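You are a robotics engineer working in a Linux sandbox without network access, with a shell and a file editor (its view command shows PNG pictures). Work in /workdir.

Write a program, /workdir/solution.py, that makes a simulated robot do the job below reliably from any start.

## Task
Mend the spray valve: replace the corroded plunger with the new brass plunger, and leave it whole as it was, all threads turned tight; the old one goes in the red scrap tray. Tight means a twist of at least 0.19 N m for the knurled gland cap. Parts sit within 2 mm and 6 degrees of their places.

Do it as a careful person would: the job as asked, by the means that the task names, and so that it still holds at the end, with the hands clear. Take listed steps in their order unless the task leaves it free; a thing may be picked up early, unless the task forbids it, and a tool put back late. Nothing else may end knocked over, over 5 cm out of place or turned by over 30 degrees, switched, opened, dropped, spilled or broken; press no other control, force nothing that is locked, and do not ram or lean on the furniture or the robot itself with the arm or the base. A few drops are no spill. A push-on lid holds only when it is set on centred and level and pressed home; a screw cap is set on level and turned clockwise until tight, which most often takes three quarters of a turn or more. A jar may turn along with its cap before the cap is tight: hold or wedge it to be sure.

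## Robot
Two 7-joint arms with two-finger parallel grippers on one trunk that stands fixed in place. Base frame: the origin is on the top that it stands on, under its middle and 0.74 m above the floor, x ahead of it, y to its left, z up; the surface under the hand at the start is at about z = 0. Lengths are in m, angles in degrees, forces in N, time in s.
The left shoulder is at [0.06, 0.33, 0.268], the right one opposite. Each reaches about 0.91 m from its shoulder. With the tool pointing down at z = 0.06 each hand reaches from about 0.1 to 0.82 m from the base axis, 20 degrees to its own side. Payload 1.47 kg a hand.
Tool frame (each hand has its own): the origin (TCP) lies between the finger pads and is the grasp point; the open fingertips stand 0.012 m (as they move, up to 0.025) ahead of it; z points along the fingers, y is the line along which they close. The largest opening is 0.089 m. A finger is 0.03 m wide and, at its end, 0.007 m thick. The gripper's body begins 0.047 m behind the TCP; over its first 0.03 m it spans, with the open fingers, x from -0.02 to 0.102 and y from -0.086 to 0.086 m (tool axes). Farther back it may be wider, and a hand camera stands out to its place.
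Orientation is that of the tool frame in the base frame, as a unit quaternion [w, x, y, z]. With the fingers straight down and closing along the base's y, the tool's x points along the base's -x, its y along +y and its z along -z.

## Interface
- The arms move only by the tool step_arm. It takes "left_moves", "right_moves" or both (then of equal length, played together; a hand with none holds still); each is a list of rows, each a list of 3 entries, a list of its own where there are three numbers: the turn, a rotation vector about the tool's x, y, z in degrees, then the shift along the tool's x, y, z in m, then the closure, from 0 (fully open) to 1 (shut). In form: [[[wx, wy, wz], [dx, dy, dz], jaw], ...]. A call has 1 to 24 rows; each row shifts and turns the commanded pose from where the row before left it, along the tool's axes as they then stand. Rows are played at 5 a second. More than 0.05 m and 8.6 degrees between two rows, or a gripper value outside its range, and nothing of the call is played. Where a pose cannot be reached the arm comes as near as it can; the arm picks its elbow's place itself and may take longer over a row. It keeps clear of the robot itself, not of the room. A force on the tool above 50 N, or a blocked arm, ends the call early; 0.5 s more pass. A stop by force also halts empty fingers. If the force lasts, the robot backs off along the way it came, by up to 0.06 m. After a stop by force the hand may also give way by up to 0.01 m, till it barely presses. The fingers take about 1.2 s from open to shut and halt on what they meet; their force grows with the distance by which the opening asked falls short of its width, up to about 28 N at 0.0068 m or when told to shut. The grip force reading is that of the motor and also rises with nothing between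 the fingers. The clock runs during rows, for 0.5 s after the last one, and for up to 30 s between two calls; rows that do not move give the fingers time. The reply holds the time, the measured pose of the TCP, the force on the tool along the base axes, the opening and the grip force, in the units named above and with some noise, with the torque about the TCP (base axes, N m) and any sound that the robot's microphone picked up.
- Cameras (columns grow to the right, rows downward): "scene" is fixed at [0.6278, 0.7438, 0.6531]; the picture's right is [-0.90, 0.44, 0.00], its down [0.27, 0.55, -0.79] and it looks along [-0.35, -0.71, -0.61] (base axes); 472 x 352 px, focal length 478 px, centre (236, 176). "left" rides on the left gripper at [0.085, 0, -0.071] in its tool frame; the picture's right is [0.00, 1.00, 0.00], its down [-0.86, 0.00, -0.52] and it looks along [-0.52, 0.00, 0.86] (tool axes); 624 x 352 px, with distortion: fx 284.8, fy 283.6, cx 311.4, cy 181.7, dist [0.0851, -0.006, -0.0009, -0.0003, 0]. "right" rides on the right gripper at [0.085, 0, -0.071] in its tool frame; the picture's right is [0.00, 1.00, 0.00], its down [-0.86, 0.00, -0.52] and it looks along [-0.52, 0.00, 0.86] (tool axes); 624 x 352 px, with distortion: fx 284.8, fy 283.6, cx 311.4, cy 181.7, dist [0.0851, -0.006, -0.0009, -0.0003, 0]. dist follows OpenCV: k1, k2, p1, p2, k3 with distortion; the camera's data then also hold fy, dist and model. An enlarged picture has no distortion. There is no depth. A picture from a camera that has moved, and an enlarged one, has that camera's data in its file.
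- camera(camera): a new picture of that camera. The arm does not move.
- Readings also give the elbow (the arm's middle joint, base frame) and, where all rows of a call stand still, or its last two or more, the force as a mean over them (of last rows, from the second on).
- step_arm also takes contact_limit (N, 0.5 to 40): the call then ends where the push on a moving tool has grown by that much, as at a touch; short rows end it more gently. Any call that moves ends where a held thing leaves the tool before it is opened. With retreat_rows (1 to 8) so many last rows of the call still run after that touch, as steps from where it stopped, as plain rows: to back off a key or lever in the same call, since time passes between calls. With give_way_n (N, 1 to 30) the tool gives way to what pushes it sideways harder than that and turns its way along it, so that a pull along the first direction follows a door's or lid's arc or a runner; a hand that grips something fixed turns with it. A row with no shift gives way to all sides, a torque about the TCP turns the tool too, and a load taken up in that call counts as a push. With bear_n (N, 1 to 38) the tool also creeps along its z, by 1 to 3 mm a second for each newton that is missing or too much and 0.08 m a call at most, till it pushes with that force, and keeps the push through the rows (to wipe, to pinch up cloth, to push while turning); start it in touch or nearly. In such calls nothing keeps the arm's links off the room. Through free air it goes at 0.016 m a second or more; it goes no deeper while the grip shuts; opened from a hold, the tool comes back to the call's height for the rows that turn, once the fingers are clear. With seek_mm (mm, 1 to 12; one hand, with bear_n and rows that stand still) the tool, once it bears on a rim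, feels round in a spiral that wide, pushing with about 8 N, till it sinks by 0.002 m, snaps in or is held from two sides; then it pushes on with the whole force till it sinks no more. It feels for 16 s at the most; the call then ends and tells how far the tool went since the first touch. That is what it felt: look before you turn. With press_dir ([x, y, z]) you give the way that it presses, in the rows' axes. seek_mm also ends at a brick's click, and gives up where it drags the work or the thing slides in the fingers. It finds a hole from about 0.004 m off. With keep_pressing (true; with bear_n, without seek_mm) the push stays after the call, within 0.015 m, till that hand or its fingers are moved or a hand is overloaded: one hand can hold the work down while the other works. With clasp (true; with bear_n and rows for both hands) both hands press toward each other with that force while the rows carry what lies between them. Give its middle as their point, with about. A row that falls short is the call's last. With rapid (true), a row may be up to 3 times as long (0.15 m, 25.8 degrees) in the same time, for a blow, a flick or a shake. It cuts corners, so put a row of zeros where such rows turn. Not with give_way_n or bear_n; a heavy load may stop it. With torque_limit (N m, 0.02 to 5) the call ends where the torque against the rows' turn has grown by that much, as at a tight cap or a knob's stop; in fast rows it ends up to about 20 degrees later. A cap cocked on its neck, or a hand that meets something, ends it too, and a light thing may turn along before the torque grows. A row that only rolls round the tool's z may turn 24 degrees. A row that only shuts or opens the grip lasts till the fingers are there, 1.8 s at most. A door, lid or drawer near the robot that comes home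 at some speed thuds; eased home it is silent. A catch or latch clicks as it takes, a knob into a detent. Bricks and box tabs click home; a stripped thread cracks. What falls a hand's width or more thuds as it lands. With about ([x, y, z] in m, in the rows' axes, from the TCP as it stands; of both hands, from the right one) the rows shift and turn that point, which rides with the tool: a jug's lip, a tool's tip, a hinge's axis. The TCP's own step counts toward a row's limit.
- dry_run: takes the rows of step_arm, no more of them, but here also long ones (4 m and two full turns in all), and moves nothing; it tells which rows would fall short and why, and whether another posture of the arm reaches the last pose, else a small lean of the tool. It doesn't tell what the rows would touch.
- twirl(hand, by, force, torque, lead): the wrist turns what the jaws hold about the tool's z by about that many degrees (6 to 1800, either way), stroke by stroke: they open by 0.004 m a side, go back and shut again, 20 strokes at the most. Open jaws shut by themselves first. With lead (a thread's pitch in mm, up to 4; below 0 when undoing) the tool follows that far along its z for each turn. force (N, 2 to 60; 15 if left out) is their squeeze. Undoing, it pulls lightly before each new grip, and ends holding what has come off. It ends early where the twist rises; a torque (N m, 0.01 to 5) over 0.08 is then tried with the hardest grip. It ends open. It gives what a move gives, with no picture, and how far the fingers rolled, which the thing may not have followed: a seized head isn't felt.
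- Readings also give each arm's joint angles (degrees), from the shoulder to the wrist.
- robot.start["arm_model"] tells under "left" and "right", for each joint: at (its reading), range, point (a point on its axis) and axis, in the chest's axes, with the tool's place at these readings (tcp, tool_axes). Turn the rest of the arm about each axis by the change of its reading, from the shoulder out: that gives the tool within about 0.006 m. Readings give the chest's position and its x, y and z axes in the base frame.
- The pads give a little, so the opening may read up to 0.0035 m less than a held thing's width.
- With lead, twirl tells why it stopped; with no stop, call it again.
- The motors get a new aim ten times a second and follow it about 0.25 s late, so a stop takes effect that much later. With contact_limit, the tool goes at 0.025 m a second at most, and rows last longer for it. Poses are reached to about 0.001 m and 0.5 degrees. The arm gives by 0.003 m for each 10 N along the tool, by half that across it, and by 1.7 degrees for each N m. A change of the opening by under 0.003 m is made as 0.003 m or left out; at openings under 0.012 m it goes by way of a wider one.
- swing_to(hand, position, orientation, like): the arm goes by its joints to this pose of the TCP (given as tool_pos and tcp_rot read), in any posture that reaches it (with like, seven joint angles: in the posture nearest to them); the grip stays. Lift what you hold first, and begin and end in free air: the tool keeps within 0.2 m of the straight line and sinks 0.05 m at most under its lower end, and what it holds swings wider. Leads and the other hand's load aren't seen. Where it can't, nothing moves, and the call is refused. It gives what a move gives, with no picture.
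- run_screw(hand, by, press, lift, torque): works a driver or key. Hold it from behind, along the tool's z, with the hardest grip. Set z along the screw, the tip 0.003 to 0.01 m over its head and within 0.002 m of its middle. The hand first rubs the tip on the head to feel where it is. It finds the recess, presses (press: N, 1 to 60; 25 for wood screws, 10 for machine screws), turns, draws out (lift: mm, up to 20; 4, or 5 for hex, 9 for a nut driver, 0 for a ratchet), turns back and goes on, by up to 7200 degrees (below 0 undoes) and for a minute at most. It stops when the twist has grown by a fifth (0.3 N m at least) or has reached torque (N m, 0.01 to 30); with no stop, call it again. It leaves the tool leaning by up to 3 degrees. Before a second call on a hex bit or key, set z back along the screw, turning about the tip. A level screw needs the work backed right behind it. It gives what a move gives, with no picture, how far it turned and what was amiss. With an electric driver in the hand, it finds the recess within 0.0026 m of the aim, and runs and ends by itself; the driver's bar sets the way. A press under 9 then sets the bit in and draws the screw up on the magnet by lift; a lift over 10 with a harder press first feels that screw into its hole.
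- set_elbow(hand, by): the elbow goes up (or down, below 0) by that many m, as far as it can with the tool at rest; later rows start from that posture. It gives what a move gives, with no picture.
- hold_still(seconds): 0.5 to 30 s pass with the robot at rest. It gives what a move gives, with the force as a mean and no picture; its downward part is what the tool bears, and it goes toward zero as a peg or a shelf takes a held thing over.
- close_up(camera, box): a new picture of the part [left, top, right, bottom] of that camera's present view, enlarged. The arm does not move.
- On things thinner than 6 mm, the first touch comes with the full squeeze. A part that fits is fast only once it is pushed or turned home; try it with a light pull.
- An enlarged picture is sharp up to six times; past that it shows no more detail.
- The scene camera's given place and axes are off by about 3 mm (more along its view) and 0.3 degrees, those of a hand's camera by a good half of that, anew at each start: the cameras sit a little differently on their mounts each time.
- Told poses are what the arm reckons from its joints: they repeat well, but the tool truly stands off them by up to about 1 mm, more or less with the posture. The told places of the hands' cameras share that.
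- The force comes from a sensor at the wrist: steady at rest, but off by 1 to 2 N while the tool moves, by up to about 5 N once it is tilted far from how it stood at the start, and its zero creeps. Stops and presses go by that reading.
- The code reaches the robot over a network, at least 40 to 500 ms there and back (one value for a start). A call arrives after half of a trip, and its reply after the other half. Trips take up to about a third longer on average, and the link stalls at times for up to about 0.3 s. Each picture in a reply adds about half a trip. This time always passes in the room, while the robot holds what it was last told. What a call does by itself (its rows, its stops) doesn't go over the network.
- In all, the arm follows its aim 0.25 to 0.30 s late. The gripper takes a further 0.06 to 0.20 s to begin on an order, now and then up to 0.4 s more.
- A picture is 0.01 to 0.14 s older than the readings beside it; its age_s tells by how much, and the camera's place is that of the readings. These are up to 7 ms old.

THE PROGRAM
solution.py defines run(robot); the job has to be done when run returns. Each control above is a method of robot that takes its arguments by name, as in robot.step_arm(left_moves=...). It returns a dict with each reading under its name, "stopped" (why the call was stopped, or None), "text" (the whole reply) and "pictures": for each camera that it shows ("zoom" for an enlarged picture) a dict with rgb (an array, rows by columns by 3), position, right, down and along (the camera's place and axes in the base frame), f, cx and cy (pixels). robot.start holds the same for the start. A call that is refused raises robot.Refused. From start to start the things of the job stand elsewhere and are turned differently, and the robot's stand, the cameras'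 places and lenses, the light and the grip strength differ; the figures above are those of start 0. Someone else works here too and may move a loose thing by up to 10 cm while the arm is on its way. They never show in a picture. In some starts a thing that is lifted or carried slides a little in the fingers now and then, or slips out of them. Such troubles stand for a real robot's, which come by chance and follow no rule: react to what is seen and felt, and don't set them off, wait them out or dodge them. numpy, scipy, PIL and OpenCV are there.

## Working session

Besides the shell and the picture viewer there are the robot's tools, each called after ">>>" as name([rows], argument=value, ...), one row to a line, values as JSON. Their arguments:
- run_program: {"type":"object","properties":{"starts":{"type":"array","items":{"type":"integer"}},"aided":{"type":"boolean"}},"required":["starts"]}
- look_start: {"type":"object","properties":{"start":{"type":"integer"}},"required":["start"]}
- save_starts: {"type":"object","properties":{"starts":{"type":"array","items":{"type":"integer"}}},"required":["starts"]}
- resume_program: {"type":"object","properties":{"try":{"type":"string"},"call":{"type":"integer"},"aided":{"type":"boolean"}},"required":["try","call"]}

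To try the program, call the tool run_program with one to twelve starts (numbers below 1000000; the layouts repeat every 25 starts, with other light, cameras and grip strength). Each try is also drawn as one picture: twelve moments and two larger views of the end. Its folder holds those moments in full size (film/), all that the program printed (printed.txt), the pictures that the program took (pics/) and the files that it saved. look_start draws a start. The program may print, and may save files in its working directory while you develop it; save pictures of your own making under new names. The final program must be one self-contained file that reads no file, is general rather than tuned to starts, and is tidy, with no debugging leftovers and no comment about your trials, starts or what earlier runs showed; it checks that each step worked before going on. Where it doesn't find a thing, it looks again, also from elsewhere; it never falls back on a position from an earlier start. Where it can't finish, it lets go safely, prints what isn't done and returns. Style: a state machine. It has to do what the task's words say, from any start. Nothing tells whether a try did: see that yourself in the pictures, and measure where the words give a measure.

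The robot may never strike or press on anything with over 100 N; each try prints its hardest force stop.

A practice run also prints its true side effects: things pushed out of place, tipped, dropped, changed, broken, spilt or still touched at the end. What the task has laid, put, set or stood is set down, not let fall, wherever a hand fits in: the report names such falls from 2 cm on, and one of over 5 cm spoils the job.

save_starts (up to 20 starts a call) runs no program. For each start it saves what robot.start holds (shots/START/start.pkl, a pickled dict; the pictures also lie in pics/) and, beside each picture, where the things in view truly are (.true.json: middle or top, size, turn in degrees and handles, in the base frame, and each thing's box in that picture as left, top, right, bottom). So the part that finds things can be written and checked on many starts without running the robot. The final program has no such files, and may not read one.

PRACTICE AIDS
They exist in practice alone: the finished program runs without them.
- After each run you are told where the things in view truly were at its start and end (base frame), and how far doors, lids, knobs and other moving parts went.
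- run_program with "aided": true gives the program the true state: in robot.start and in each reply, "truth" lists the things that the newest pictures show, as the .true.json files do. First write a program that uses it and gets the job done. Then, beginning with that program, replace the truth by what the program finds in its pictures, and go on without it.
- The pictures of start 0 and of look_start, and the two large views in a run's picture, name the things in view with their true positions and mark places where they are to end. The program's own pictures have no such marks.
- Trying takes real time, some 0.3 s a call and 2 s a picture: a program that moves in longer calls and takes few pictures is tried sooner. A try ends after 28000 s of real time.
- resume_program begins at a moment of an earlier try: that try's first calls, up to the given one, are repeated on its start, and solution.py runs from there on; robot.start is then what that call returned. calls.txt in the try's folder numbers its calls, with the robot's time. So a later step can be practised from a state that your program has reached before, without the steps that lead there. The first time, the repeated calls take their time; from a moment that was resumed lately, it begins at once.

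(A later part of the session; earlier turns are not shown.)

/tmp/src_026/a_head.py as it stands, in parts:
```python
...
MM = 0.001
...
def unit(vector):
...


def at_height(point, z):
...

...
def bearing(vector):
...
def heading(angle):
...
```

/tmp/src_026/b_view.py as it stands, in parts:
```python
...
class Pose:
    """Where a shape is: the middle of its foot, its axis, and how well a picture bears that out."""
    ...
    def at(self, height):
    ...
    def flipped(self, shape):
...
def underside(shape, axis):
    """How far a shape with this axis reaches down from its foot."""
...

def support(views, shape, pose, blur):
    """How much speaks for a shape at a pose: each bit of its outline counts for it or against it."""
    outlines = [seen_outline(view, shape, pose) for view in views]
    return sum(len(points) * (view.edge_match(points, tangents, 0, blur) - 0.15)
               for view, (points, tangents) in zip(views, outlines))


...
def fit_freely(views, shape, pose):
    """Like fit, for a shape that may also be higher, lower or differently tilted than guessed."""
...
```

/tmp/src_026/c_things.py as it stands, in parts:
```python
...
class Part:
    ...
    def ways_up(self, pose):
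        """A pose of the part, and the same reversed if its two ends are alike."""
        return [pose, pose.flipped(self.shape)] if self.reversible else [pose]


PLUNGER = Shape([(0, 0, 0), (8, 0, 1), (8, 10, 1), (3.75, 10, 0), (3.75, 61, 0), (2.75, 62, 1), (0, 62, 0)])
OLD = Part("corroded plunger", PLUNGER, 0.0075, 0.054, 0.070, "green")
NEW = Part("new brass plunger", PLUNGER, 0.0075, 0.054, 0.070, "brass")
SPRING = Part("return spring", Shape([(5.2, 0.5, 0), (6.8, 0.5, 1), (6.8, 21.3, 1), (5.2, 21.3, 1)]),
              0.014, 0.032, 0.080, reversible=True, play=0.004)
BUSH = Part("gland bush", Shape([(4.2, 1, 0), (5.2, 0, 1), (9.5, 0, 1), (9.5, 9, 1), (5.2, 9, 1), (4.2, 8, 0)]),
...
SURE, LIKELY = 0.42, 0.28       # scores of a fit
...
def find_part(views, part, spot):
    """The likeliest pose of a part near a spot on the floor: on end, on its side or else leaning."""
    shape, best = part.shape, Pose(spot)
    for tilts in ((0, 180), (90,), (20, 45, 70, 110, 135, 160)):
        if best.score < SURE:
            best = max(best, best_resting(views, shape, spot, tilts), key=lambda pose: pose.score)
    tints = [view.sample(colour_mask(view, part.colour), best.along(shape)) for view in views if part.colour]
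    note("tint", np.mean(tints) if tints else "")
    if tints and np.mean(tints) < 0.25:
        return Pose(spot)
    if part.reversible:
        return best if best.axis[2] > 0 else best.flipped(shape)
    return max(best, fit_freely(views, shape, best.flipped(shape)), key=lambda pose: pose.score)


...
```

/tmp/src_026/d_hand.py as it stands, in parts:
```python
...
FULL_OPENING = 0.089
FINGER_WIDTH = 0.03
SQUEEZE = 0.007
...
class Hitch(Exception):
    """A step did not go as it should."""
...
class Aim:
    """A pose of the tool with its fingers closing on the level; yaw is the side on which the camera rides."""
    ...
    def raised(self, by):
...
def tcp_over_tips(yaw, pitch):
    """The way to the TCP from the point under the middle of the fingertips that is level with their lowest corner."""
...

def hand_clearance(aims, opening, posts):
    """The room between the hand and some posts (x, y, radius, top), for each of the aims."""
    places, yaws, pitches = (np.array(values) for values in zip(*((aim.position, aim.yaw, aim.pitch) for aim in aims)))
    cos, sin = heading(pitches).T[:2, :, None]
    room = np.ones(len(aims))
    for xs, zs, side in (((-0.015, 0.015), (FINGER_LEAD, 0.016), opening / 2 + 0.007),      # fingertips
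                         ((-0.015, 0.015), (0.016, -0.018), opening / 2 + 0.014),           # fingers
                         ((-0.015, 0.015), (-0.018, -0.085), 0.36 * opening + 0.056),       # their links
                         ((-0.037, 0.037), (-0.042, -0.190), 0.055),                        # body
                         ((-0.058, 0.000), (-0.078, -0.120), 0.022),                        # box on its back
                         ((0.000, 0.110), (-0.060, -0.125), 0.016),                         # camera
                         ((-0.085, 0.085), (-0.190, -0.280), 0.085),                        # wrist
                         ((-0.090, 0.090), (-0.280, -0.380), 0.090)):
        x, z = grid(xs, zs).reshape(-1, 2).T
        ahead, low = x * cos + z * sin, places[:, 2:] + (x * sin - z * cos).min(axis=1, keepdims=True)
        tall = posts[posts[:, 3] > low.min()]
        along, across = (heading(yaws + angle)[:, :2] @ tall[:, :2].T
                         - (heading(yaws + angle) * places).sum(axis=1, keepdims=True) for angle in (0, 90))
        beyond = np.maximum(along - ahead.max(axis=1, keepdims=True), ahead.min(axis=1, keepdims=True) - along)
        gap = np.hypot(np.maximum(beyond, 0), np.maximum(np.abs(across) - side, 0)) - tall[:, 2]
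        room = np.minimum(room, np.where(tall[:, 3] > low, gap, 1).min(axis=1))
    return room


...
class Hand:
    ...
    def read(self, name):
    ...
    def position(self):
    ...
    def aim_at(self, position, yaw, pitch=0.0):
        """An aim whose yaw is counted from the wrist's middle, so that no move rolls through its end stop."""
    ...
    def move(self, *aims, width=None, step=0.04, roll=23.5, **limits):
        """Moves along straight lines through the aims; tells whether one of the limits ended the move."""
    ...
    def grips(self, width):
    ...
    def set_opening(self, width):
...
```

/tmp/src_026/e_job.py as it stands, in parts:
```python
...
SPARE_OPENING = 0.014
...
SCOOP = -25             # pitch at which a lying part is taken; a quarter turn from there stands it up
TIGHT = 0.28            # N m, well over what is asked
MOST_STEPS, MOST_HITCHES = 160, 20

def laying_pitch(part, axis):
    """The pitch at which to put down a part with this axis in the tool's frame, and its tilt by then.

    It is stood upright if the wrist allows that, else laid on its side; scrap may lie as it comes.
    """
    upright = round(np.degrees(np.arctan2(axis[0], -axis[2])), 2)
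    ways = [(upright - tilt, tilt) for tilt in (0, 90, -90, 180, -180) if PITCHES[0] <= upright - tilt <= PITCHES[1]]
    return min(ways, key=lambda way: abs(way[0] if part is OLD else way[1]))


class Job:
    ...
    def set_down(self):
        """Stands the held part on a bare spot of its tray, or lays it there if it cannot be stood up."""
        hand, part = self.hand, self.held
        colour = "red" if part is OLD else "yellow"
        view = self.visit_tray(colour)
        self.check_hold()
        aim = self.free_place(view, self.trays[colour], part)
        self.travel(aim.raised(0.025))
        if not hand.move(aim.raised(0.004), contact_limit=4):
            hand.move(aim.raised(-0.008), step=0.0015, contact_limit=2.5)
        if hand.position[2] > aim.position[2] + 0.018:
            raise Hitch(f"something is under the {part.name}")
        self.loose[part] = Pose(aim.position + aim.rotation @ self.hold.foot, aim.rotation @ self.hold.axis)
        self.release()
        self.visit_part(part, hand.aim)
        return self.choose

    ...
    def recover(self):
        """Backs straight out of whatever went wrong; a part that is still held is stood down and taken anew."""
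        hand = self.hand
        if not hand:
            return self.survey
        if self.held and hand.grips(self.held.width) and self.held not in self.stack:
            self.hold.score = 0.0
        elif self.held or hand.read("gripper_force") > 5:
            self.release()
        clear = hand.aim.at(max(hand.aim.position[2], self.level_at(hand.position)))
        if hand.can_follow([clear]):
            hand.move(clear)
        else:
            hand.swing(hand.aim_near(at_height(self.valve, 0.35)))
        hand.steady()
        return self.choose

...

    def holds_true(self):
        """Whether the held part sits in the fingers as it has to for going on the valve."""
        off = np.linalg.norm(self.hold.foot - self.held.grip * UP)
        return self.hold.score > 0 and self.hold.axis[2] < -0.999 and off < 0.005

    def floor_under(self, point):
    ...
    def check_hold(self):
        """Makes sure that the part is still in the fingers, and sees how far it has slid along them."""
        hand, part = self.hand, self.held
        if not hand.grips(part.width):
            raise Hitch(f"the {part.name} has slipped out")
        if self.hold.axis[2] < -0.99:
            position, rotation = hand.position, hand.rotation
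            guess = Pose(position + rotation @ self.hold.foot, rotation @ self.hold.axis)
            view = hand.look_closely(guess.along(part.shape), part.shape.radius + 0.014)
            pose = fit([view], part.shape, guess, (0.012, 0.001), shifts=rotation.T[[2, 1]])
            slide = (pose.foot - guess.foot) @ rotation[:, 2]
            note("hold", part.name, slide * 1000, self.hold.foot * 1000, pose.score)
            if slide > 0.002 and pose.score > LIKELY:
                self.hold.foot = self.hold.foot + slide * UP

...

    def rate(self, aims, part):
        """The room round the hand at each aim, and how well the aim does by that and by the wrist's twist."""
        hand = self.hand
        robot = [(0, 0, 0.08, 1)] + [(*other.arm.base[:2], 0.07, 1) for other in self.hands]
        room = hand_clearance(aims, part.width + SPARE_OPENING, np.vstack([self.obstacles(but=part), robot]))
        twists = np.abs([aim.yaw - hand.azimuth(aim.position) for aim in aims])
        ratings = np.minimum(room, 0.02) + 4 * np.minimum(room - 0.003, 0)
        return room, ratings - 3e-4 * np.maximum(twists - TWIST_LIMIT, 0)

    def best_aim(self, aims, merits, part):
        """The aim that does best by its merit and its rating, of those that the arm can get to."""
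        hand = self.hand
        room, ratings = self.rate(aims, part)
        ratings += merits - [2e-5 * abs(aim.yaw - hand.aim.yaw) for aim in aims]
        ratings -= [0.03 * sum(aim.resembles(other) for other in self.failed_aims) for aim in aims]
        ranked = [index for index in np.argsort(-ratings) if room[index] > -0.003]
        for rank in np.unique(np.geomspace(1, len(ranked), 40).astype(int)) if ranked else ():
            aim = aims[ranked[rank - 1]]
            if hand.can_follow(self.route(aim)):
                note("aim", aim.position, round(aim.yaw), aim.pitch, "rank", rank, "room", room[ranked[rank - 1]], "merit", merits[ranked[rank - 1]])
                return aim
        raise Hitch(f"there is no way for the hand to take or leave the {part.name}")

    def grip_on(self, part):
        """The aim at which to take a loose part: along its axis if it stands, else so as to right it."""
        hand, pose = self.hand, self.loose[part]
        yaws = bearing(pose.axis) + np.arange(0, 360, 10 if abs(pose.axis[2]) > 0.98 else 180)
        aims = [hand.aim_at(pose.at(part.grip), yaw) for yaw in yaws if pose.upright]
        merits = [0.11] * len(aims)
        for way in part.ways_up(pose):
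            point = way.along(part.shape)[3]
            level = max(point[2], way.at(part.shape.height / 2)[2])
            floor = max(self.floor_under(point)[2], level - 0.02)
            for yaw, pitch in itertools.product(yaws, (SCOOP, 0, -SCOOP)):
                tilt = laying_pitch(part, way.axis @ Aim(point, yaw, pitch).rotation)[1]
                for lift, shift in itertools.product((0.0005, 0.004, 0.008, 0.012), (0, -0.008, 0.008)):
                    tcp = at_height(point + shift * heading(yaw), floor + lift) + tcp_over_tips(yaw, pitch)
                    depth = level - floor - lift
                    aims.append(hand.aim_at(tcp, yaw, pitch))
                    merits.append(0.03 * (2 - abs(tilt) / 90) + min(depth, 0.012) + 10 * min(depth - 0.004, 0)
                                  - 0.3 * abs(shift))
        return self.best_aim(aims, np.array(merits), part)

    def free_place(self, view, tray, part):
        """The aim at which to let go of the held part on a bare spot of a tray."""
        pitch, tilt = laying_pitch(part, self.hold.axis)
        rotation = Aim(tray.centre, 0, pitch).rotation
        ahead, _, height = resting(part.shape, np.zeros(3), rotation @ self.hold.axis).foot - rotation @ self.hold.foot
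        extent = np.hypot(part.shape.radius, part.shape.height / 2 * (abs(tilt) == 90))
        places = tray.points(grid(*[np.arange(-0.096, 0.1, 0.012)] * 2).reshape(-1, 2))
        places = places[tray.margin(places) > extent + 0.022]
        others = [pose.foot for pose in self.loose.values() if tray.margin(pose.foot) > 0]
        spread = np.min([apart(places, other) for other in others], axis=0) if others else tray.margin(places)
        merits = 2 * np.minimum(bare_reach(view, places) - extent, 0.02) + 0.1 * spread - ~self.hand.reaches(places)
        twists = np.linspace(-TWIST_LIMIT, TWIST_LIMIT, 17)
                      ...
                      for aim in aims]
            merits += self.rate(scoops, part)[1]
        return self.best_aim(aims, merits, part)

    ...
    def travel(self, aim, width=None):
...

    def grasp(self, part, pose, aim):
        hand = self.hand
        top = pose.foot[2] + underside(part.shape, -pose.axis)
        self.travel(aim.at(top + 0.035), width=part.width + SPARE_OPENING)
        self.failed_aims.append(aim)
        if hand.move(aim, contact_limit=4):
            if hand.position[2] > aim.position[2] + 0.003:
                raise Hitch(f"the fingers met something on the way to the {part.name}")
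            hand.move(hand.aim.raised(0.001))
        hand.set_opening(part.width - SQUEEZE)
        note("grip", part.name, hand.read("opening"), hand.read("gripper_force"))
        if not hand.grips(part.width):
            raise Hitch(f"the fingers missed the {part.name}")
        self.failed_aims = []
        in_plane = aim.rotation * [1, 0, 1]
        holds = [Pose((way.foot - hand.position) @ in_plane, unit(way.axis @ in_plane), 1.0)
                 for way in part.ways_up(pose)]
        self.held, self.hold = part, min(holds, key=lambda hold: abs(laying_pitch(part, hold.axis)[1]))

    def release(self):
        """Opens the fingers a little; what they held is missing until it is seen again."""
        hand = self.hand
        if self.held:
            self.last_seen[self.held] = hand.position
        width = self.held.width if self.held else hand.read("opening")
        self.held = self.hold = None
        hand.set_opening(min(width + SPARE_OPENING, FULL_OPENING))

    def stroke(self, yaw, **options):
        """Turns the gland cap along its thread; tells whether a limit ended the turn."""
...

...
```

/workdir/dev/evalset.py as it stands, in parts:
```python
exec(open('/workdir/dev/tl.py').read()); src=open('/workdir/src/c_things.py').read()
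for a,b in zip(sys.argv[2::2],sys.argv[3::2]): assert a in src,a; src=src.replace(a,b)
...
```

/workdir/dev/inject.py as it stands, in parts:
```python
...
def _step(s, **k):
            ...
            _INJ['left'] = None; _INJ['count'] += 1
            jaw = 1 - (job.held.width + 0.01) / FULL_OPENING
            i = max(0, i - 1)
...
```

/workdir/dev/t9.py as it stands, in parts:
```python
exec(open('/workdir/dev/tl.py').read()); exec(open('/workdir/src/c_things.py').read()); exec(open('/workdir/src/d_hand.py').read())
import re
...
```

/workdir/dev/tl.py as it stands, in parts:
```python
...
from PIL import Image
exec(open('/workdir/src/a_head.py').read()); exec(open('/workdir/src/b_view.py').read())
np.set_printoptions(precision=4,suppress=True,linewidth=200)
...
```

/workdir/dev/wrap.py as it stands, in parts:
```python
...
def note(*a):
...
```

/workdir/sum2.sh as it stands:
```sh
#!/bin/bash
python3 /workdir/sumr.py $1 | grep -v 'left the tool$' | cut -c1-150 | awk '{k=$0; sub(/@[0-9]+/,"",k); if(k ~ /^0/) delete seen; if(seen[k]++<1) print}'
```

```bash
cd /workdir && python3 - <<'E'
import re
def sub(f,a,b,n=1):
    s=open(f).read(); assert s.count(a)>=1,(f,a); assert n!=1 or s.count(a)==1,(f,a,s.count(a)); open(f,'w').write(s.replace(a,b))
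B,C,D,J='src/b_view.py','src/c_things.py','src/d_hand.py','src/e_job.py'
sub(B,'''def support(views, shape, pose, blur):
    """How much speaks for a shape at a pose: each bit of its outline counts for it or against it."""''','''def support(views, shape, pose, blur, par=0.15):
    """How much speaks for a shape at a pose: each bit of its outline that matches better than par counts for it."""''')
sub(B,'0, blur) - 0.15)','0, blur) - par)')
sub(C,'''    return max(best, fit_freely(views, shape, best.flipped(shape)), key=lambda pose: pose.score)''',
'''    flipped = fit_freely(views, shape, best.flipped(shape))
    return max(best, flipped, key=lambda pose: support(views, shape, pose, 0.3 * MM, LIKELY))''')
sub(C,'''        return [pose, pose.flipped(self.shape)] if self.reversible else [pose]
''','''        return [pose, pose.flipped(self.shape)] if self.reversible else [pose]

    def span(self, axis):
        """How wide the part is between the fingers, given its axis in the tool's frame."""
        if abs(axis[1]) < 0.3:
            return self.width
        return 2 * self.shape.radius * np.hypot(axis[0], axis[2]) + self.shape.height * abs(axis[1])
''')
sub(D,'''def hand_clearance(aims, opening, posts):
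    """The room between the hand and some posts (x, y, radius, top), for each of the aims."""
''','''def hand_clearance(aims, openings, posts):
    """The room between the hand and some posts (x, y, radius, top), for each of the aims."""
    opening = np.reshape(openings, (-1, 1))
''')
sub(J,'''def laying_pitch(part, axis):''','''def settled(axis):
    """The axis that a part takes on in the tool's frame as the fingers close: along the pads, or from pad to pad."""
    return unit(axis * ([0, 1, 0] if abs(axis[1]) > 0.8 else [1, 0, 1]))


def laying_pitch(part, axis):''')
sub(J,'''    upright = round(np.degrees''','''    if axis[1]:
        return 0, 90
    upright = round(np.degrees''')
sub(J,'''        if hand.position[2] > aim.position[2] + 0.018:''','''        if self.hold.score and hand.position[2] > aim.position[2] + 0.018:''')
sub(J,'''        if self.held and hand.grips(self.held.width) and self.held not in self.stack:''','''        if self.held and self.still_held() and self.held not in self.stack:''')
sub(J,'''        if not hand.grips(part.width):
            raise Hitch(f"the {part.name} has slipped out")''','''        if not self.still_held():
            raise Hitch(f"the {part.name} has slipped out")''')
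sub(J,'''    def holds_true(self):''','''    def still_held(self):
        return self.hand.grips(self.held.span(self.hold.axis))

    def holds_true(self):''')
sub(J,'''    def rate(self, aims, part):''','''    def rate(self, aims, part, spans):''')
sub(J,'''hand_clearance(aims, part.width + SPARE_OPENING, np.vstack''','''hand_clearance(aims, spans + SPARE_OPENING, np.vstack''')
sub(J,'''    def best_aim(self, aims, merits, part):''','''    def best_aim(self, aims, merits, part, spans):''')
sub(J,'''        room, ratings = self.rate(aims, part)''','''        room, ratings = self.rate(aims, part, spans)''')
s=open(J).read()
i=s.index('    def grip_on(self, part):'); j=s.index('    def free_place(')
s=s[:i]+'''    def grip_on(self, part):
        """The aim at which to take a loose part: along its axis if it stands, else so as to right it.

        Where there is no room for that, a lying part is taken askew or by its ends.
        """
        hand, pose, height = self.hand, self.loose[part], part.shape.height
        yaws = bearing(pose.axis) + (np.arange(0, 360, 10) if abs(pose.axis[2]) > 0.98 else GRIP_YAWS)
        shifts = np.array([0, -0.008, 0.008])
        options = [(hand.aim_at(pose.at(part.grip) + shift * heading(yaw), yaw), 0.11 - 2 * abs(shift), part.width)
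                   for yaw in yaws for shift in shifts / 2 if pose.upright]
        for way, yaw, pitch in itertools.product(part.ways_up(pose), yaws, (SCOOP, 0, -SCOOP)):
            axis, sin = way.axis @ Aim(way.foot, yaw, pitch).rotation, heading(pitch)[1]
            askew, span = abs(axis[1]), part.span(axis)
            point = way.at(height * (0.7 if span == part.width else 0.5))
            level = max(point[2], way.at(height / 2)[2])
            floor = max(self.floor_under(point)[2], level - 0.02)
            merit = 0.03 * (2 - abs(laying_pitch(part, settled(axis))[1]) / 90) - 0.05 * askew
            for lift, shift in itertools.product((0.0005, 0.004, 0.008, 0.012), shifts):
                tcp = at_height(point + shift * heading(yaw), floor + lift) + tcp_over_tips(yaw, pitch)
                depth = level - floor - lift - askew * (FINGER_WIDTH / 2 * abs(sin) - shift * sin)
                firmness = min(depth, 0.012) + 10 * min(depth - 0.004, 0) - 0.3 * abs(shift)
                options.append((hand.aim_at(tcp, yaw, pitch), merit + firmness, span))
        aims, merits, spans = zip(*options)
        return self.best_aim(aims, np.array(merits), part, np.array(spans))

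'''+s[j:]
open(J,'w').write(s)
sub(J,'''merits += self.rate(scoops, part)[1]
        return self.best_aim(aims, merits, part)''','''merits += self.rate(scoops, part, part.width)[1]
        return self.best_aim(aims, merits, part, part.span(self.hold.axis))''')
sub(J,'''TIGHT = 0.28 ''','''GRIP_YAWS = np.array([0, 40, 90, 140, 180, 220, 270, 320])      # from the axis of a lying part
TIGHT = 0.28 ''')
s=open(J).read()
i=s.index('    def grasp(self, part, pose, aim):'); j=s.index('    def stroke(')
s=s[:i]+'''    def grasp(self, part, pose, aim):
        hand, half = self.hand, part.shape.height / 2
        top = pose.foot[2] + underside(part.shape, -pose.axis)
        self.travel(aim.at(top + 0.035), width=part.span(pose.axis @ aim.rotation) + SPARE_OPENING)
        self.failed_aims.append(aim)
        if hand.move(aim, contact_limit=4):
            if hand.position[2] > aim.position[2] + 0.003:
                raise Hitch(f"the fingers met something on the way to the {part.name}")
            hand.move(hand.aim.raised(0.001))
        axes = [settled(way.axis @ aim.rotation) for way in part.ways_up(pose)]
        axis = min(axes, key=lambda axis: abs(laying_pitch(part, axis)[1]))
        hand.set_opening(part.span(axis) - SQUEEZE)
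        note("grip", part.name, hand.read("opening"), hand.read("gripper_force"), axis)
        if not hand.grips(part.span(axis)):
            raise Hitch(f"the fingers missed the {part.name}")
        middle = (pose.at(half) - hand.position) @ aim.rotation * [1, 0, 1]
        self.held, self.hold, self.failed_aims = part, Pose(middle - half * axis, axis, 1.0), []

    def release(self):
        """Opens the fingers a little; what they held is missing until it is seen again."""
        hand = self.hand
        if self.held:
            self.last_seen[self.held] = hand.position
        self.held = self.hold = None
        hand.set_opening(min(hand.read("opening") + SPARE_OPENING, FULL_OPENING))

'''+s[j:]
open(J,'w').write(s)
E
grep -n 'hold = \|hold\.axis =' src/e_job.py; sed -i 's/_P_DROP, _MAX_DROPS, _ONLY = .*/&/' dev/inject.py; sed -i 's/job.held.width + 0.01/job.held.span(job.hold.axis) + 0.01/' dev/inject.py; ./mk.sh dev/inject.py; python3 dev/evalset.py blue; python3 dev/evalset.py knurl
```

```text
47:        self.held = self.hold = None                # the part in the fingers, and its pose in the tool's frame
153:                    self.hold = Pose(GLAND.grip * UP, -UP, 1.0)
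619:        self.held = self.hold = None
1586 solution.py
good 13 scores [0.61 0.69 0.69 0.69 0.69 0.74] med 0.74 err 0.8 neg [0. 0. 0. 0.] cpu 1.0
  bad []
good 47 scores [0.31 0.32 0.35 0.35 0.36 0.37] med 0.47 err 1.2 neg [0.12 0.13 0.13 0.14] cpu 4.1
  bad []
```

>>> run_program(starts=[71,73,81,82,83,84,85,86,87,88,89,90], aided=true)

```text
start 71: the program ran to its end; ended at 838 s after 606 calls; force stops 1, the hardest at 50 N; side effects: none; picture: runs/027_start71/film.png
truly, at the start (base frame, m): clamped spray head middle [0.191, 0.116, 0.041], turned -92.0 degrees; new brass plunger middle [0.311, 0.342, 0.035], turned -94.0 degrees; blue push cap middle [0.193, 0.166, 0.129], turned -92.0 degrees; knurled gland cap middle [0.193, 0.166, 0.094], turned -92.0 degrees; valve scrap top [0.24, -0.1, 0.004], turned -90.0 degrees; spray valve leaflet middle [0.496, 0.076, 0.133], turned -89.0 degrees; yellow parts tray middle [0.249, 0.387, 0.007], turned -94.0 degrees; red scrap tray middle [0.24, -0.1, 0.007], turned -90.0 degrees; torch middle [0.53, 0.59, 0.022], turned -70.0 degrees
truly, at the end (base frame, m): clamped spray head middle [0.191, 0.116, 0.041], turned -92.0 degrees; new brass plunger middle [0.311, 0.342, 0.035], turned -94.0 degrees; return spring middle [0.272, 0.347, 0.015], turned -162.0 degrees; gland bush middle [0.321, 0.386, 0.009], turned -92.0 degrees; blue push cap middle [0.264, 0.398, 0.013], turned -74.0 degrees; knurled gland cap middle [0.232, 0.446, 0.026], turned 10.0 degrees; corroded plunger middle [0.255, -0.012, 0.006], turned -127.0 degrees; valve scrap top [0.226, -0.089, 0.004], turned -112.0 degrees; red scrap tray middle [0.226, -0.089, 0.007], turned -112.0 degrees; spray valve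 leaflet middle [0.496, 0.076, 0.133], turned -89.0 degrees; insulating tape middle [0.52, -0.27, 0.01], turned -90.0 degrees
Not done: the new brass plunger is not on the valve; the return spring is not on the valve; the gland bush is not on the valve; the knurled gland cap is not on the valve;

start 73: the program ran to its end; ended at 868 s after 598 calls; force stops 0; side effects: valve worn was dropped, not set down; picture: runs/027_start73/film.png
truly, at the start (base frame, m): clamped spray head middle [0.334, 0.122, 0.041], turned -139.0 degrees; new brass plunger middle [0.504, 0.29, 0.035], turned -144.0 degrees; blue push cap middle [0.371, 0.155, 0.129], turned -139.0 degrees; knurled gland cap middle [0.371, 0.155, 0.094], turned -139.0 degrees; valve scrap top [0.17, -0.028, 0.004], turned -135.0 degrees; spray valve leaflet middle [0.53, 0.006, 0.133], turned -145.0 degrees; red scrap tray middle [0.17, -0.028, 0.007], turned -135.0 degrees; yellow parts tray middle [0.498, 0.366, 0.007], turned -144.0 degrees
truly, at the end (base frame, m): clamped spray head middle [0.334, 0.122, 0.041], turned -139.0 degrees; new brass plunger middle [0.504, 0.29, 0.035], turned -144.0 degrees; return spring middle [0.555, 0.392, 0.015], turned 162.0 degrees; gland bush middle [0.524, 0.355, 0.009], turned -122.0 degrees; blue push cap middle [0.501, 0.424, 0.013], turned -145.0 degrees; knurled gland cap middle [0.428, 0.375, 0.026], turned -46.0 degrees; corroded plunger middle [0.36, 0.066, 0.006], turned 128.0 degrees; valve scrap top [0.17, -0.028, 0.004], turned -135.0 degrees; spray valve leaflet middle [0.53, 0.006, 0.133], turned -145.0 degrees; red scrap tray middle [0.17, -0.028, 0.007], turned -135.0 degrees; yellow parts tray middle [0.498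, 0.366, 0.007], turned -144.0 degrees
Not done: the new brass plunger is not on the valve; the return spring is not on the valve; the gland bush is not on the valve; the knurled gland cap is not on the valve;

start 81: the program ran to its end; ended at 531 s after 382 calls; force stops 0; side effects: none; picture: runs/027_start81/film.png
truly, at the start (base frame, m): clamped spray head middle [0.332, 0.115, 0.041], turned -125.0 degrees; new brass plunger middle [0.52, 0.306, 0.035], turned -115.0 degrees; blue push cap middle [0.361, 0.156, 0.129], turned -125.0 degrees; knurled gland cap middle [0.361, 0.156, 0.094], turned -125.0 degrees; valve scrap top [0.17, -0.028, 0.004], turned -135.0 degrees; spray valve leaflet middle [0.53, -0.005, 0.133], turned -138.0 degrees; yellow parts tray middle [0.477, 0.37, 0.007], turned -115.0 degrees; red scrap tray middle [0.17, -0.028, 0.007], turned -135.0 degrees
truly, at the end (base frame, m): clamped spray head middle [0.332, 0.115, 0.041], turned -125.0 degrees; new brass plunger middle [0.361, 0.156, 0.101], turned -163.0 degrees; return spring middle [0.362, 0.156, 0.091], turned -155.0 degrees; gland bush middle [0.361, 0.156, 0.107], turned -86.0 degrees; blue push cap middle [0.361, 0.156, 0.129], turned -126.0 degrees; knurled gland cap middle [0.361, 0.156, 0.094], turned 88.0 degrees; corroded plunger middle [0.187, -0.043, 0.035], turned 162.0 degrees; valve scrap top [0.17, -0.028, 0.004], turned -135.0 degrees; red scrap tray middle [0.17, -0.028, 0.007], turned -135.0 degrees; spray valve leaflet middle [0.53, -0.005, 0.133], turned -138.0 degrees; insulating tape middle [0.247, -0.346, 0.01], turned -135.0 degrees
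The valve is mended and the corroded plunger is in the scrap tray.

start 82: the program ran to its end; ended at 477 s after 365 calls; force stops 0; side effects: none; picture: runs/027_start82/film.png
truly, at the start (base frame, m): clamped spray head middle [0.414, -0.17, 0.041], turned -93.0 degrees; new brass plunger middle [0.44, 0.089, 0.035], turned -84.0 degrees; blue push cap middle [0.416, -0.12, 0.129], turned -93.0 degrees; knurled gland cap middle [0.416, -0.12, 0.094], turned -93.0 degrees; valve scrap top [0.34, -0.4, 0.004], turned -90.0 degrees; red scrap tray middle [0.34, -0.4, 0.007], turned -90.0 degrees; spray valve leaflet middle [0.609, -0.15, 0.133], turned -90.0 degrees; yellow parts tray middle [0.371, 0.121, 0.007], turned -84.0 degrees
truly, at the end (base frame, m): clamped spray head middle [0.414, -0.17, 0.041], turned -93.0 degrees; new brass plunger middle [0.417, -0.12, 0.101], turned -84.0 degrees; blue push cap middle [0.417, -0.12, 0.129], turned -95.0 degrees; knurled gland cap middle [0.417, -0.12, 0.094], turned 121.0 degrees; corroded plunger middle [0.379, -0.384, 0.01], turned 32.0 degrees; valve scrap top [0.341, -0.4, 0.004], turned -90.0 degrees; red scrap tray middle [0.341, -0.4, 0.007], turned -90.0 degrees; spray valve leaflet middle [0.609, -0.15, 0.133], turned -90.0 degrees; insulating tape middle [0.62, -0.57, 0.01], turned -90.0 degrees
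The valve is mended and the corroded plunger is in the scrap tray.

start 83: the program ran to its end; ended at 1085 s after 905 calls; force stops 0; side effects: none; picture: runs/027_start83/film.png
truly, at the start (base frame, m): clamped spray head middle [0.302, 0.154, 0.041], turned -144.0 degrees; new brass plunger middle [0.487, 0.303, 0.035], turned -130.0 degrees; blue push cap middle [0.343, 0.183, 0.129], turned -144.0 degrees; knurled gland cap middle [0.343, 0.183, 0.094], turned -144.0 degrees; valve scrap top [0.17, -0.028, 0.004], turned -135.0 degrees; yellow parts tray middle [0.462, 0.376, 0.007], turned -130.0 degrees; spray valve leaflet middle [0.57, 0.039, 0.133], turned -127.0 degrees; red scrap tray middle [0.17, -0.028, 0.007], turned -135.0 degrees
truly, at the end (base frame, m): clamped spray head middle [0.302, 0.154, 0.041], turned -144.0 degrees; new brass plunger middle [0.343, 0.182, 0.101], turned -129.0 degrees; blue push cap middle [0.476, 0.3, 0.013], turned -134.0 degrees; knurled gland cap middle [0.343, 0.183, 0.094], turned -149.0 degrees; corroded plunger middle [0.188, -0.044, 0.035], turned 109.0 degrees; valve scrap top [0.17, -0.028, 0.004], turned -135.0 degrees; yellow parts tray middle [0.503, 0.378, 0.007], turned -117.0 degrees; spray valve leaflet middle [0.57, 0.039, 0.133], turned -127.0 degrees
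Not done: the blue push cap is not on the valve

start 84: the program ran to its end; ended at 788 s after 620 calls; force stops 0; side effects: none; picture: runs/027_start84/film.png
truly, at the start (base frame, m): clamped spray head middle [0.311, 0.134, 0.041], turned -121.0 degrees; new brass plunger middle [0.516, 0.304, 0.035], turned -119.0 degrees; blue push cap middle [0.336, 0.177, 0.129], turned -121.0 degrees; knurled gland cap middle [0.336, 0.177, 0.094], turned -121.0 degrees; valve scrap top [0.17, -0.028, 0.004], turned -135.0 degrees; spray valve leaflet middle [0.558, 0.067, 0.133], turned -130.0 degrees; yellow parts tray middle [0.478, 0.371, 0.007], turned -119.0 degrees
truly, at the end (base frame, m): clamped spray head middle [0.311, 0.134, 0.041], turned -121.0 degrees; new brass plunger middle [0.336, 0.177, 0.101], turned -119.0 degrees; return spring middle [0.337, 0.177, 0.091], turned -112.0 degrees; gland bush middle [0.525, 0.363, 0.009], turned -10.0 degrees; blue push cap middle [0.439, 0.442, 0.013], turned -35.0 degrees; knurled gland cap middle [0.424, 0.345, 0.026], turned -50.0 degrees; corroded plunger middle [0.187, -0.046, 0.035], turned -103.0 degrees; valve scrap top [0.17, -0.028, 0.004], turned -135.0 degrees; yellow parts tray middle [0.479, 0.371, 0.007], turned -119.0 degrees; spray valve leaflet middle [0.558, 0.067, 0.133], turned -130.0 degrees
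Not done: the gland bush is not on the valve; the knurled gland cap is not on the valve; the blue push cap is not on the valve

start 85: the program ran to its end; ended at 1086 s after 864 calls; force stops 0; side effects: valve button on the floor; picture: runs/027_start85/film.png
truly, at the start (base frame, m): clamped spray head middle [0.353, 0.105, 0.041], turned -128.0 degrees; new brass plunger middle [0.509, 0.288, 0.035], turned -138.0 degrees; blue push cap middle [0.383, 0.144, 0.129], turned -128.0 degrees; knurled gland cap middle [0.383, 0.144, 0.094], turned -128.0 degrees; valve scrap top [0.17, -0.028, 0.004], turned -135.0 degrees; spray valve leaflet middle [0.589, 0.054, 0.133], turned -130.0 degrees; yellow parts tray middle [0.496, 0.364, 0.007], turned -138.0 degrees
truly, at the end (base frame, m): clamped spray head middle [0.353, 0.105, 0.041], turned -128.0 degrees; new brass plunger middle [0.383, 0.144, 0.101], turned -139.0 degrees; knurled gland cap middle [0.383, 0.144, 0.094], turned 10.0 degrees; corroded plunger middle [0.187, -0.044, 0.035], turned 119.0 degrees; valve scrap top [0.17, -0.028, 0.004], turned -135.0 degrees; spray valve leaflet middle [0.589, 0.054, 0.133], turned -130.0 degrees; yellow parts tray middle [0.496, 0.364, 0.007], turned -138.0 degrees; red scrap tray middle [0.17, -0.028, 0.007], turned -135.0 degrees
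Not done: the blue push cap is not on the valve

start 86: the program ran to its end; ended at 517 s after 327 calls; force stops 0; side effects: none; picture: runs/027_start86/film.png
truly, at the start (base frame, m): clamped spray head middle [0.289, -0.24, 0.041], turned -91.0 degrees; new brass plunger middle [0.249, -0.011, 0.035], turned -115.0 degrees; blue push cap middle [0.29, -0.19, 0.129], turned -91.0 degrees; knurled gland cap middle [0.29, -0.19, 0.094], turned -91.0 degrees; valve scrap top [0.29, -0.45, 0.004], turned -90.0 degrees; spray valve leaflet middle [0.525, -0.189, 0.133], turned -93.0 degrees; red scrap tray middle [0.29, -0.45, 0.007], turned -90.0 degrees; torch middle [0.58, 0.24, 0.022], turned -70.0 degrees; yellow parts tray middle [0.207, 0.053, 0.007], turned -115.0 degrees
truly, at the end (base frame, m): clamped spray head middle [0.289, -0.24, 0.041], turned -91.0 degrees; new brass plunger middle [0.29, -0.19, 0.101], turned -116.0 degrees; return spring middle [0.29, -0.19, 0.091], turned 173.0 degrees; gland bush middle [-0.013, -0.135, 0.01], turned 49.0 degrees; blue push cap middle [0.174, 0.126, 0.013], turned -113.0 degrees; knurled gland cap middle [0.193, 0.051, 0.026], turned -164.0 degrees; corroded plunger middle [0.279, -0.45, 0.035], turned -89.0 degrees; valve scrap top [0.29, -0.45, 0.004], turned -90.0 degrees; yellow parts tray middle [0.207, 0.053, 0.007], turned -115.0 degrees; red scrap tray middle [0.29, -0.45, 0.007], turned -90.0 degrees
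Not done: the gland bush is not on the valve; the knurled gland cap is not on the valve; the blue push cap is not on the valve

start 87: the program ran to its end; ended at 527 s after 406 calls; force stops 0; side effects: none; picture: runs/027_start87/film.png
truly, at the start (base frame, m): clamped spray head middle [0.276, -0.185, 0.041], turned -60.0 degrees; new brass plunger middle [0.426, 0.087, 0.035], turned -74.0 degrees; blue push cap middle [0.251, -0.141, 0.129], turned -60.0 degrees; knurled gland cap middle [0.251, -0.141, 0.094], turned -60.0 degrees; valve scrap top [0.34, -0.4, 0.004], turned -90.0 degrees; red scrap tray middle [0.34, -0.4, 0.007], turned -90.0 degrees; spray valve leaflet middle [0.609, -0.15, 0.133], turned -90.0 degrees; yellow parts tray middle [0.353, 0.107, 0.007], turned -74.0 degrees; insulating tape middle [0.62, -0.57, 0.01], turned -90.0 degrees
truly, at the end (base frame, m): clamped spray head middle [0.276, -0.184, 0.041], turned -60.0 degrees; new brass plunger middle [0.251, -0.141, 0.101], turned -74.0 degrees; blue push cap middle [0.251, -0.141, 0.129], turned -58.0 degrees; knurled gland cap middle [0.251, -0.141, 0.094], turned 83.0 degrees; corroded plunger middle [0.352, -0.4, 0.035], turned -117.0 degrees; valve scrap top [0.34, -0.4, 0.004], turned -90.0 degrees; red scrap tray middle [0.34, -0.4, 0.007], turned -90.0 degrees; spray valve leaflet middle [0.609, -0.15, 0.133], turned -90.0 degrees; insulating tape middle [0.62, -0.57, 0.01], turned -90.0 degrees
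The valve is mended and the corroded plunger is in the scrap tray.

start 88: the program ran to its end; ended at 753 s after 481 calls; force stops 0; side effects: none; picture: runs/027_start88/film.png
truly, at the start (base frame, m): clamped spray head middle [0.325, 0.104, 0.041], turned 161.0 degrees; new brass plunger middle [0.501, 0.27, 0.035], turned -131.0 degrees; blue push cap middle [0.373, 0.088, 0.129], turned 161.0 degrees; knurled gland cap middle [0.373, 0.088, 0.094], turned 161.0 degrees; valve scrap top [0.17, -0.028, 0.004], turned -135.0 degrees; spray valve leaflet middle [0.542, -0.021, 0.133], turned -135.0 degrees; red scrap tray middle [0.17, -0.028, 0.007], turned -135.0 degrees; yellow parts tray middle [0.478, 0.343, 0.007], turned -131.0 degrees; insulating tape middle [0.247, -0.346, 0.01], turned -135.0 degrees
truly, at the end (base frame, m): clamped spray head middle [0.326, 0.104, 0.041], turned 161.0 degrees; new brass plunger middle [0.373, 0.088, 0.101], turned -80.0 degrees; return spring middle [0.374, 0.087, 0.091], turned 125.0 degrees; gland bush middle [0.374, 0.087, 0.107], turned -179.0 degrees; blue push cap middle [0.373, 0.088, 0.129], turned 160.0 degrees; knurled gland cap middle [0.373, 0.088, 0.094], turned -170.0 degrees; corroded plunger middle [0.195, -0.054, 0.035], turned 166.0 degrees; valve scrap top [0.17, -0.028, 0.004], turned -135.0 degrees; red scrap tray middle [0.17, -0.028, 0.007], turned -135.0 degrees; insulating tape middle [0.247, -0.346, 0.01], turned -135.0 degrees; spray valve leaflet middle [0.542, -0.021, 0.133], turned -135.0 degrees
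The valve is mended and the corroded plunger is in the scrap tray.

start 89: the program ran to its end; ended at 662 s after 377 calls; force stops 0; side effects: none; picture: runs/027_start89/film.png
truly, at the start (base frame, m): clamped spray head middle [0.184, 0.11, 0.041], turned -117.0 degrees; new brass plunger middle [0.4, 0.195, 0.035], turned -136.0 degrees; blue push cap middle [0.207, 0.155, 0.129], turned -117.0 degrees; knurled gland cap middle [0.207, 0.155, 0.094], turned -117.0 degrees; valve scrap top [0.099, -0.099, 0.004], turned -135.0 degrees; spray valve leaflet middle [0.502, 0.009, 0.133], turned -142.0 degrees; yellow parts tray middle [0.384, 0.269, 0.007], turned -136.0 degrees
truly, at the end (base frame, m): clamped spray head middle [0.184, 0.111, 0.041], turned -117.0 degrees; new brass plunger middle [0.207, 0.155, 0.101], turned -139.0 degrees; blue push cap middle [0.207, 0.155, 0.129], turned -32.0 degrees; knurled gland cap middle [0.207, 0.155, 0.094], turned 178.0 degrees; corroded plunger middle [0.151, -0.116, 0.035], turned -126.0 degrees; valve scrap top [0.099, -0.099, 0.004], turned -135.0 degrees; red scrap tray middle [0.099, -0.099, 0.007], turned -135.0 degrees; insulating tape middle [0.177, -0.417, 0.01], turned -135.0 degrees; spray valve leaflet middle [0.502, 0.009, 0.133], turned -142.0 degrees
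The valve is mended and the corroded plunger is in the scrap tray.

start 90: the program ran to its end; ended at 894 s after 659 calls; force stops 1, the hardest at 67 N; side effects: none; picture: runs/027_start90/film.png
truly, at the start (base frame, m): clamped spray head middle [0.24, 0.182, 0.041], turned -125.0 degrees; new brass plunger middle [0.342, 0.433, 0.035], turned -85.0 degrees; blue push cap middle [0.268, 0.223, 0.129], turned -125.0 degrees; knurled gland cap middle [0.268, 0.223, 0.094], turned -125.0 degrees; valve scrap top [0.29, -0.05, 0.004], turned -90.0 degrees; spray valve leaflet middle [0.535, 0.182, 0.133], turned -85.0 degrees; red scrap tray middle [0.29, -0.05, 0.007], turned -90.0 degrees; yellow parts tray middle [0.274, 0.468, 0.007], turned -85.0 degrees; insulating tape middle [0.57, -0.22, 0.01], turned -90.0 degrees; torch middle [0.58, 0.64, 0.022], turned -70.0 degrees
truly, at the end (base frame, m): clamped spray head middle [0.24, 0.182, 0.041], turned -125.0 degrees; new brass plunger middle [0.342, 0.433, 0.035], turned -85.0 degrees; return spring middle [0.284, 0.269, 0.021], turned -73.0 degrees; gland bush middle [0.24, 0.449, 0.009], turned -158.0 degrees; blue push cap middle [0.211, 0.515, 0.013], turned -107.0 degrees; knurled gland cap middle [0.285, 0.49, 0.026], turned -49.0 degrees; corroded plunger middle [0.268, 0.224, 0.101], turned -124.0 degrees; valve scrap top [0.29, -0.05, 0.004], turned -90.0 degrees; yellow parts tray middle [0.274, 0.468, 0.007], turned -85.0 degrees; spray valve leaflet middle [0.535, 0.182, 0.133], turned -85.0 degrees
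Not done: the new brass plunger is not on the valve; the return spring is not on the valve; the gland bush is not on the valve; the knurled gland cap is not on the valve;
```

```bash
cd /workdir && ./sum2.sh 027 | cut -c1-200 | grep -v '^      slide' | head -150
```

```text
027_start71 calls 606 UNFINISHED
      @158 !! INJECT corroded plunger [0.2279, -0.0347, 0.1595]
      @257 !! pick_up: the fingers met something on the way to the corroded plunger
      @386 [pick_up  0] red scrap tray moved [ 0.24  -0.101  0.007]->[ 0.23  -0.086  0.007]
      @386 !! pick_up: the fingers missed the corroded plunger
      @503 STOP stops so far: 1, the hardest at 50 N stopped in row 1 (left hand): the force on the tool passed its limit
      @503 !! pick_up: stopped in row 1 (left hand): the force on the tool passed its limit at 50 N (the readings are from after the stop); t
      @524 [pick_up  0] red scrap tray moved [ 0.232 -0.086  0.007]->[ 0.227 -0.091  0.007]
      @524 !! pick_up: the arm fell short of its aim
      @527 !! recover: the arm fell short of its aim
      @606 !! Not done: the new brass plunger is not on the valve; the return spring is not on the valve; the gland bush is not on the valve;
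027_start73 calls 598 UNFINISHED
      @159 !! INJECT corroded plunger [0.2704, 0.0662, 0.1742]
      @209 !! pick_up: the fingers met something on the way to the corroded plunger
      @311 !! pick_up: the fingers missed the corroded plunger
      @596 STOP stopped in row 1 (left hand): the held thing left the tool; the commanded pose is now the measured one
      @596 !! pick_up: stopped in row 1 (left hand): the held thing left the tool; the commanded pose is now the measured one
      @598 !! Not done: the new brass plunger is not on the valve; the return spring is not on the valve; the gland bush is not on the valve;
027_start81 calls 382 OK
      @49 !! INJECT blue push cap [0.4766, 0.3667, 0.1169]
      @249 !! pick_up: the return spring has slipped out
027_start82 calls 365 OK
      @124 !! INJECT gland bush [0.3784, 0.1569, 0.1168]
      @196 !! INJECT corroded plunger [0.3382, -0.3994, 0.0855]
      @246 STOP the right tool went since the first touch: [-0.0007, -0.0002, -0.0098] stopped in row 2 (right hand): it 
027_start83 calls 905 UNFINISHED
      @49 !! INJECT blue push cap [0.4631, 0.3742, 0.1163]
      @160 !! INJECT return spring [0.4625, 0.3737, 0.1217]
      @293 [pick_up  1] knurled gland cap moved [0.502 0.419 0.026]->[0.502 0.418 0.041] tilt 5
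      @293 [pick_up  1] yellow parts tray moved [0.462 0.374 0.007]->[0.466 0.374 0.017]
      @294 [set_down return spring 1] blue push cap moved [0.437 0.318 0.016]->[0.471 0.298 0.013] tilt 0
      @294 [set_down return spring 1] knurled gland cap moved [0.502 0.418 0.041]->[0.517 0.413 0.031] tilt 39
      @294 [set_down return spring 1] yellow parts tray moved [0.466 0.374 0.017]->[0.499 0.376 0.007]
      @294 [set_down return spring 1] knurled gland cap moved [0.517 0.413 0.031]->[0.544 0.446 0.031] tilt 145
      @297 [set_down return spring 1] gland bush moved [0.408 0.42  0.009]->[0.392 0.336 0.009] tilt 0
      @300 !! set_down: the return spring has slipped out
      @405 STOP stopped in row 11 (left hand): the held thing left the tool; the commanded pose is now the measured one
      @405 !! set_down: stopped in row 11 (left hand): the held thing left the tool; the commanded pose is now the measured one
      @486 !! pick_up: the gland bush is not where it was
      @525 !! pick_up: the fingers met something on the way to the gland bush
      @581 !! pick_up: the fingers missed the gland bush
      @885 !! pick_up: the fingers met something on the way to the blue push cap
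      @905 !! Not done: the blue push cap is not on the valve
027_start84 calls 620 UNFINISHED
      @112 !! INJECT gland bush [0.4769, 0.3711, 0.1168]
      @245 !! pick_up: the fingers met something on the way to the gland bush
      @615 !! INJECT gland bush [0.4882, 0.3691, 0.1096]
      @620 !! Not done: the gland bush is not on the valve; the knurled gland cap is not on the valve; the blue push cap is not on the valve
027_start85 calls 864 UNFINISHED
      @141 !! INJECT return spring [0.4392, 0.2547, 0.1516]
      @309 !! INJECT blue push cap [0.3834, 0.1453, 0.1774]
      @370 !! search: the blue push cap is not to be found
      @375 !! search: the arm fell short of its aim
      @864 !! Not done: the blue push cap is not on the valve
027_start86 calls 327 UNFINISHED
      @54 !! INJECT blue push cap [0.1736, 0.1226, 0.0571]
      @147 !! INJECT gland bush [0.2522, -0.0738, 0.1529]
      @242 STOP the right tool went since the first touch: [-0.0018, -0.0009, 0.0] stopped in row 2 (right hand): it sank
      @287 !! pick_up: the arm fell short of its aim
      @287 289 swing_to REFUSED it found no way there; nothing moved
      @287 !! recover: the arm finds no way: it found no way there; nothing moved
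      @287 291 swing_to REFUSED it found no way there; nothing moved
      @287 293 swing_to REFUSED it found no way there; nothing moved
      @287 295 swing_to REFUSED it found no way there; nothing moved
      @287 297 swing_to REFUSED it found no way there; nothing moved
      @287 299 swing_to REFUSED it found no way there; nothing moved
      @287 301 swing_to REFUSED it found no way there; nothing moved
      @287 303 swing_to REFUSED it found no way there; nothing moved
      @287 305 swing_to REFUSED it found no way there; nothing moved
      @287 307 swing_to REFUSED it found no way there; nothing moved
      @287 309 swing_to REFUSED it found no way there; nothing moved
      @287 311 swing_to REFUSED it found no way there; nothing moved
      @287 313 swing_to REFUSED it found no way there; nothing moved
      @287 315 swing_to REFUSED it found no way there; nothing moved
      @287 317 swing_to REFUSED it found no way there; nothing moved
      @287 319 swing_to REFUSED it found no way there; nothing moved
      @287 321 swing_to REFUSED it found no way there; nothing moved
      @287 323 swing_to REFUSED it found no way there; nothing moved
      @327 !! Not done: the gland bush is not on the valve; the knurled gland cap is not on the valve; the blue push cap is not on the valve
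027_start87 calls 406 OK
      @51 !! INJECT blue push cap [0.3519, 0.107, 0.1169]
      @187 !! INJECT return spring [0.3319, 0.077, 0.1223]
027_start88 calls 481 OK
      @54 !! INJECT blue push cap [0.4494, 0.3989, 0.1169]
      @210 !! INJECT new brass plunger [0.4989, 0.2691, 0.1442]
027_start89 calls 377 OK
      @54 !! INJECT blue push cap [0.3696, 0.3572, 0.0569]
      @215 STOP the left tool went since the first touch: [-0.0005, 0.0016, -0.0097] stopped in row 2 (left hand): it san
      @320 !! INJECT blue push cap [0.2487, 0.2054, 0.1774]
027_start90 calls 659 UNFINISHED
      @136 !! INJECT return spring [0.2715, 0.3609, 0.1468]
      @203 !! search: the return spring is not to be found
      @450 STOP stops so far: 1, the hardest at 67 N stopped in row 7 (left hand): the force on the tool passed its limit
      @450 !! search: stopped in row 7 (left hand): the force on the tool passed its limit at 67 N (the readings are from after the stop); th
      @452 !! recover: the arm fell short of its aim
      @613 !! search: the arm fell short of its aim
      @615 617 swing_to REFUSED it found no way there; nothing moved
      @615 !! recover: the arm finds no way: it found no way there; nothing moved
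      @619 621 swing_to REFUSED it found no way there; nothing moved
      @623 625 swing_to REFUSED it found no way there; nothing moved
      @627 629 swing_to REFUSED it found no way there; nothing moved
      @631 633 swing_to REFUSED it found no way there; nothing moved
      @635 637 swing_to REFUSED it found no way there; nothing moved
      @639 641 swing_to REFUSED it found no way there; nothing moved
      @643 645 swing_to REFUSED it found no way there; nothing moved
      @647 649 swing_to REFUSED it found no way there; nothing moved
      @651 653 swing_to REFUSED it found no way there; nothing moved
      @655 657 swing_to REFUSED it found no way there; nothing moved
      @659 !! Not done: the new brass plunger is not on the valve; the return spring is not on the valve; the gland bush is not on the valve;
```

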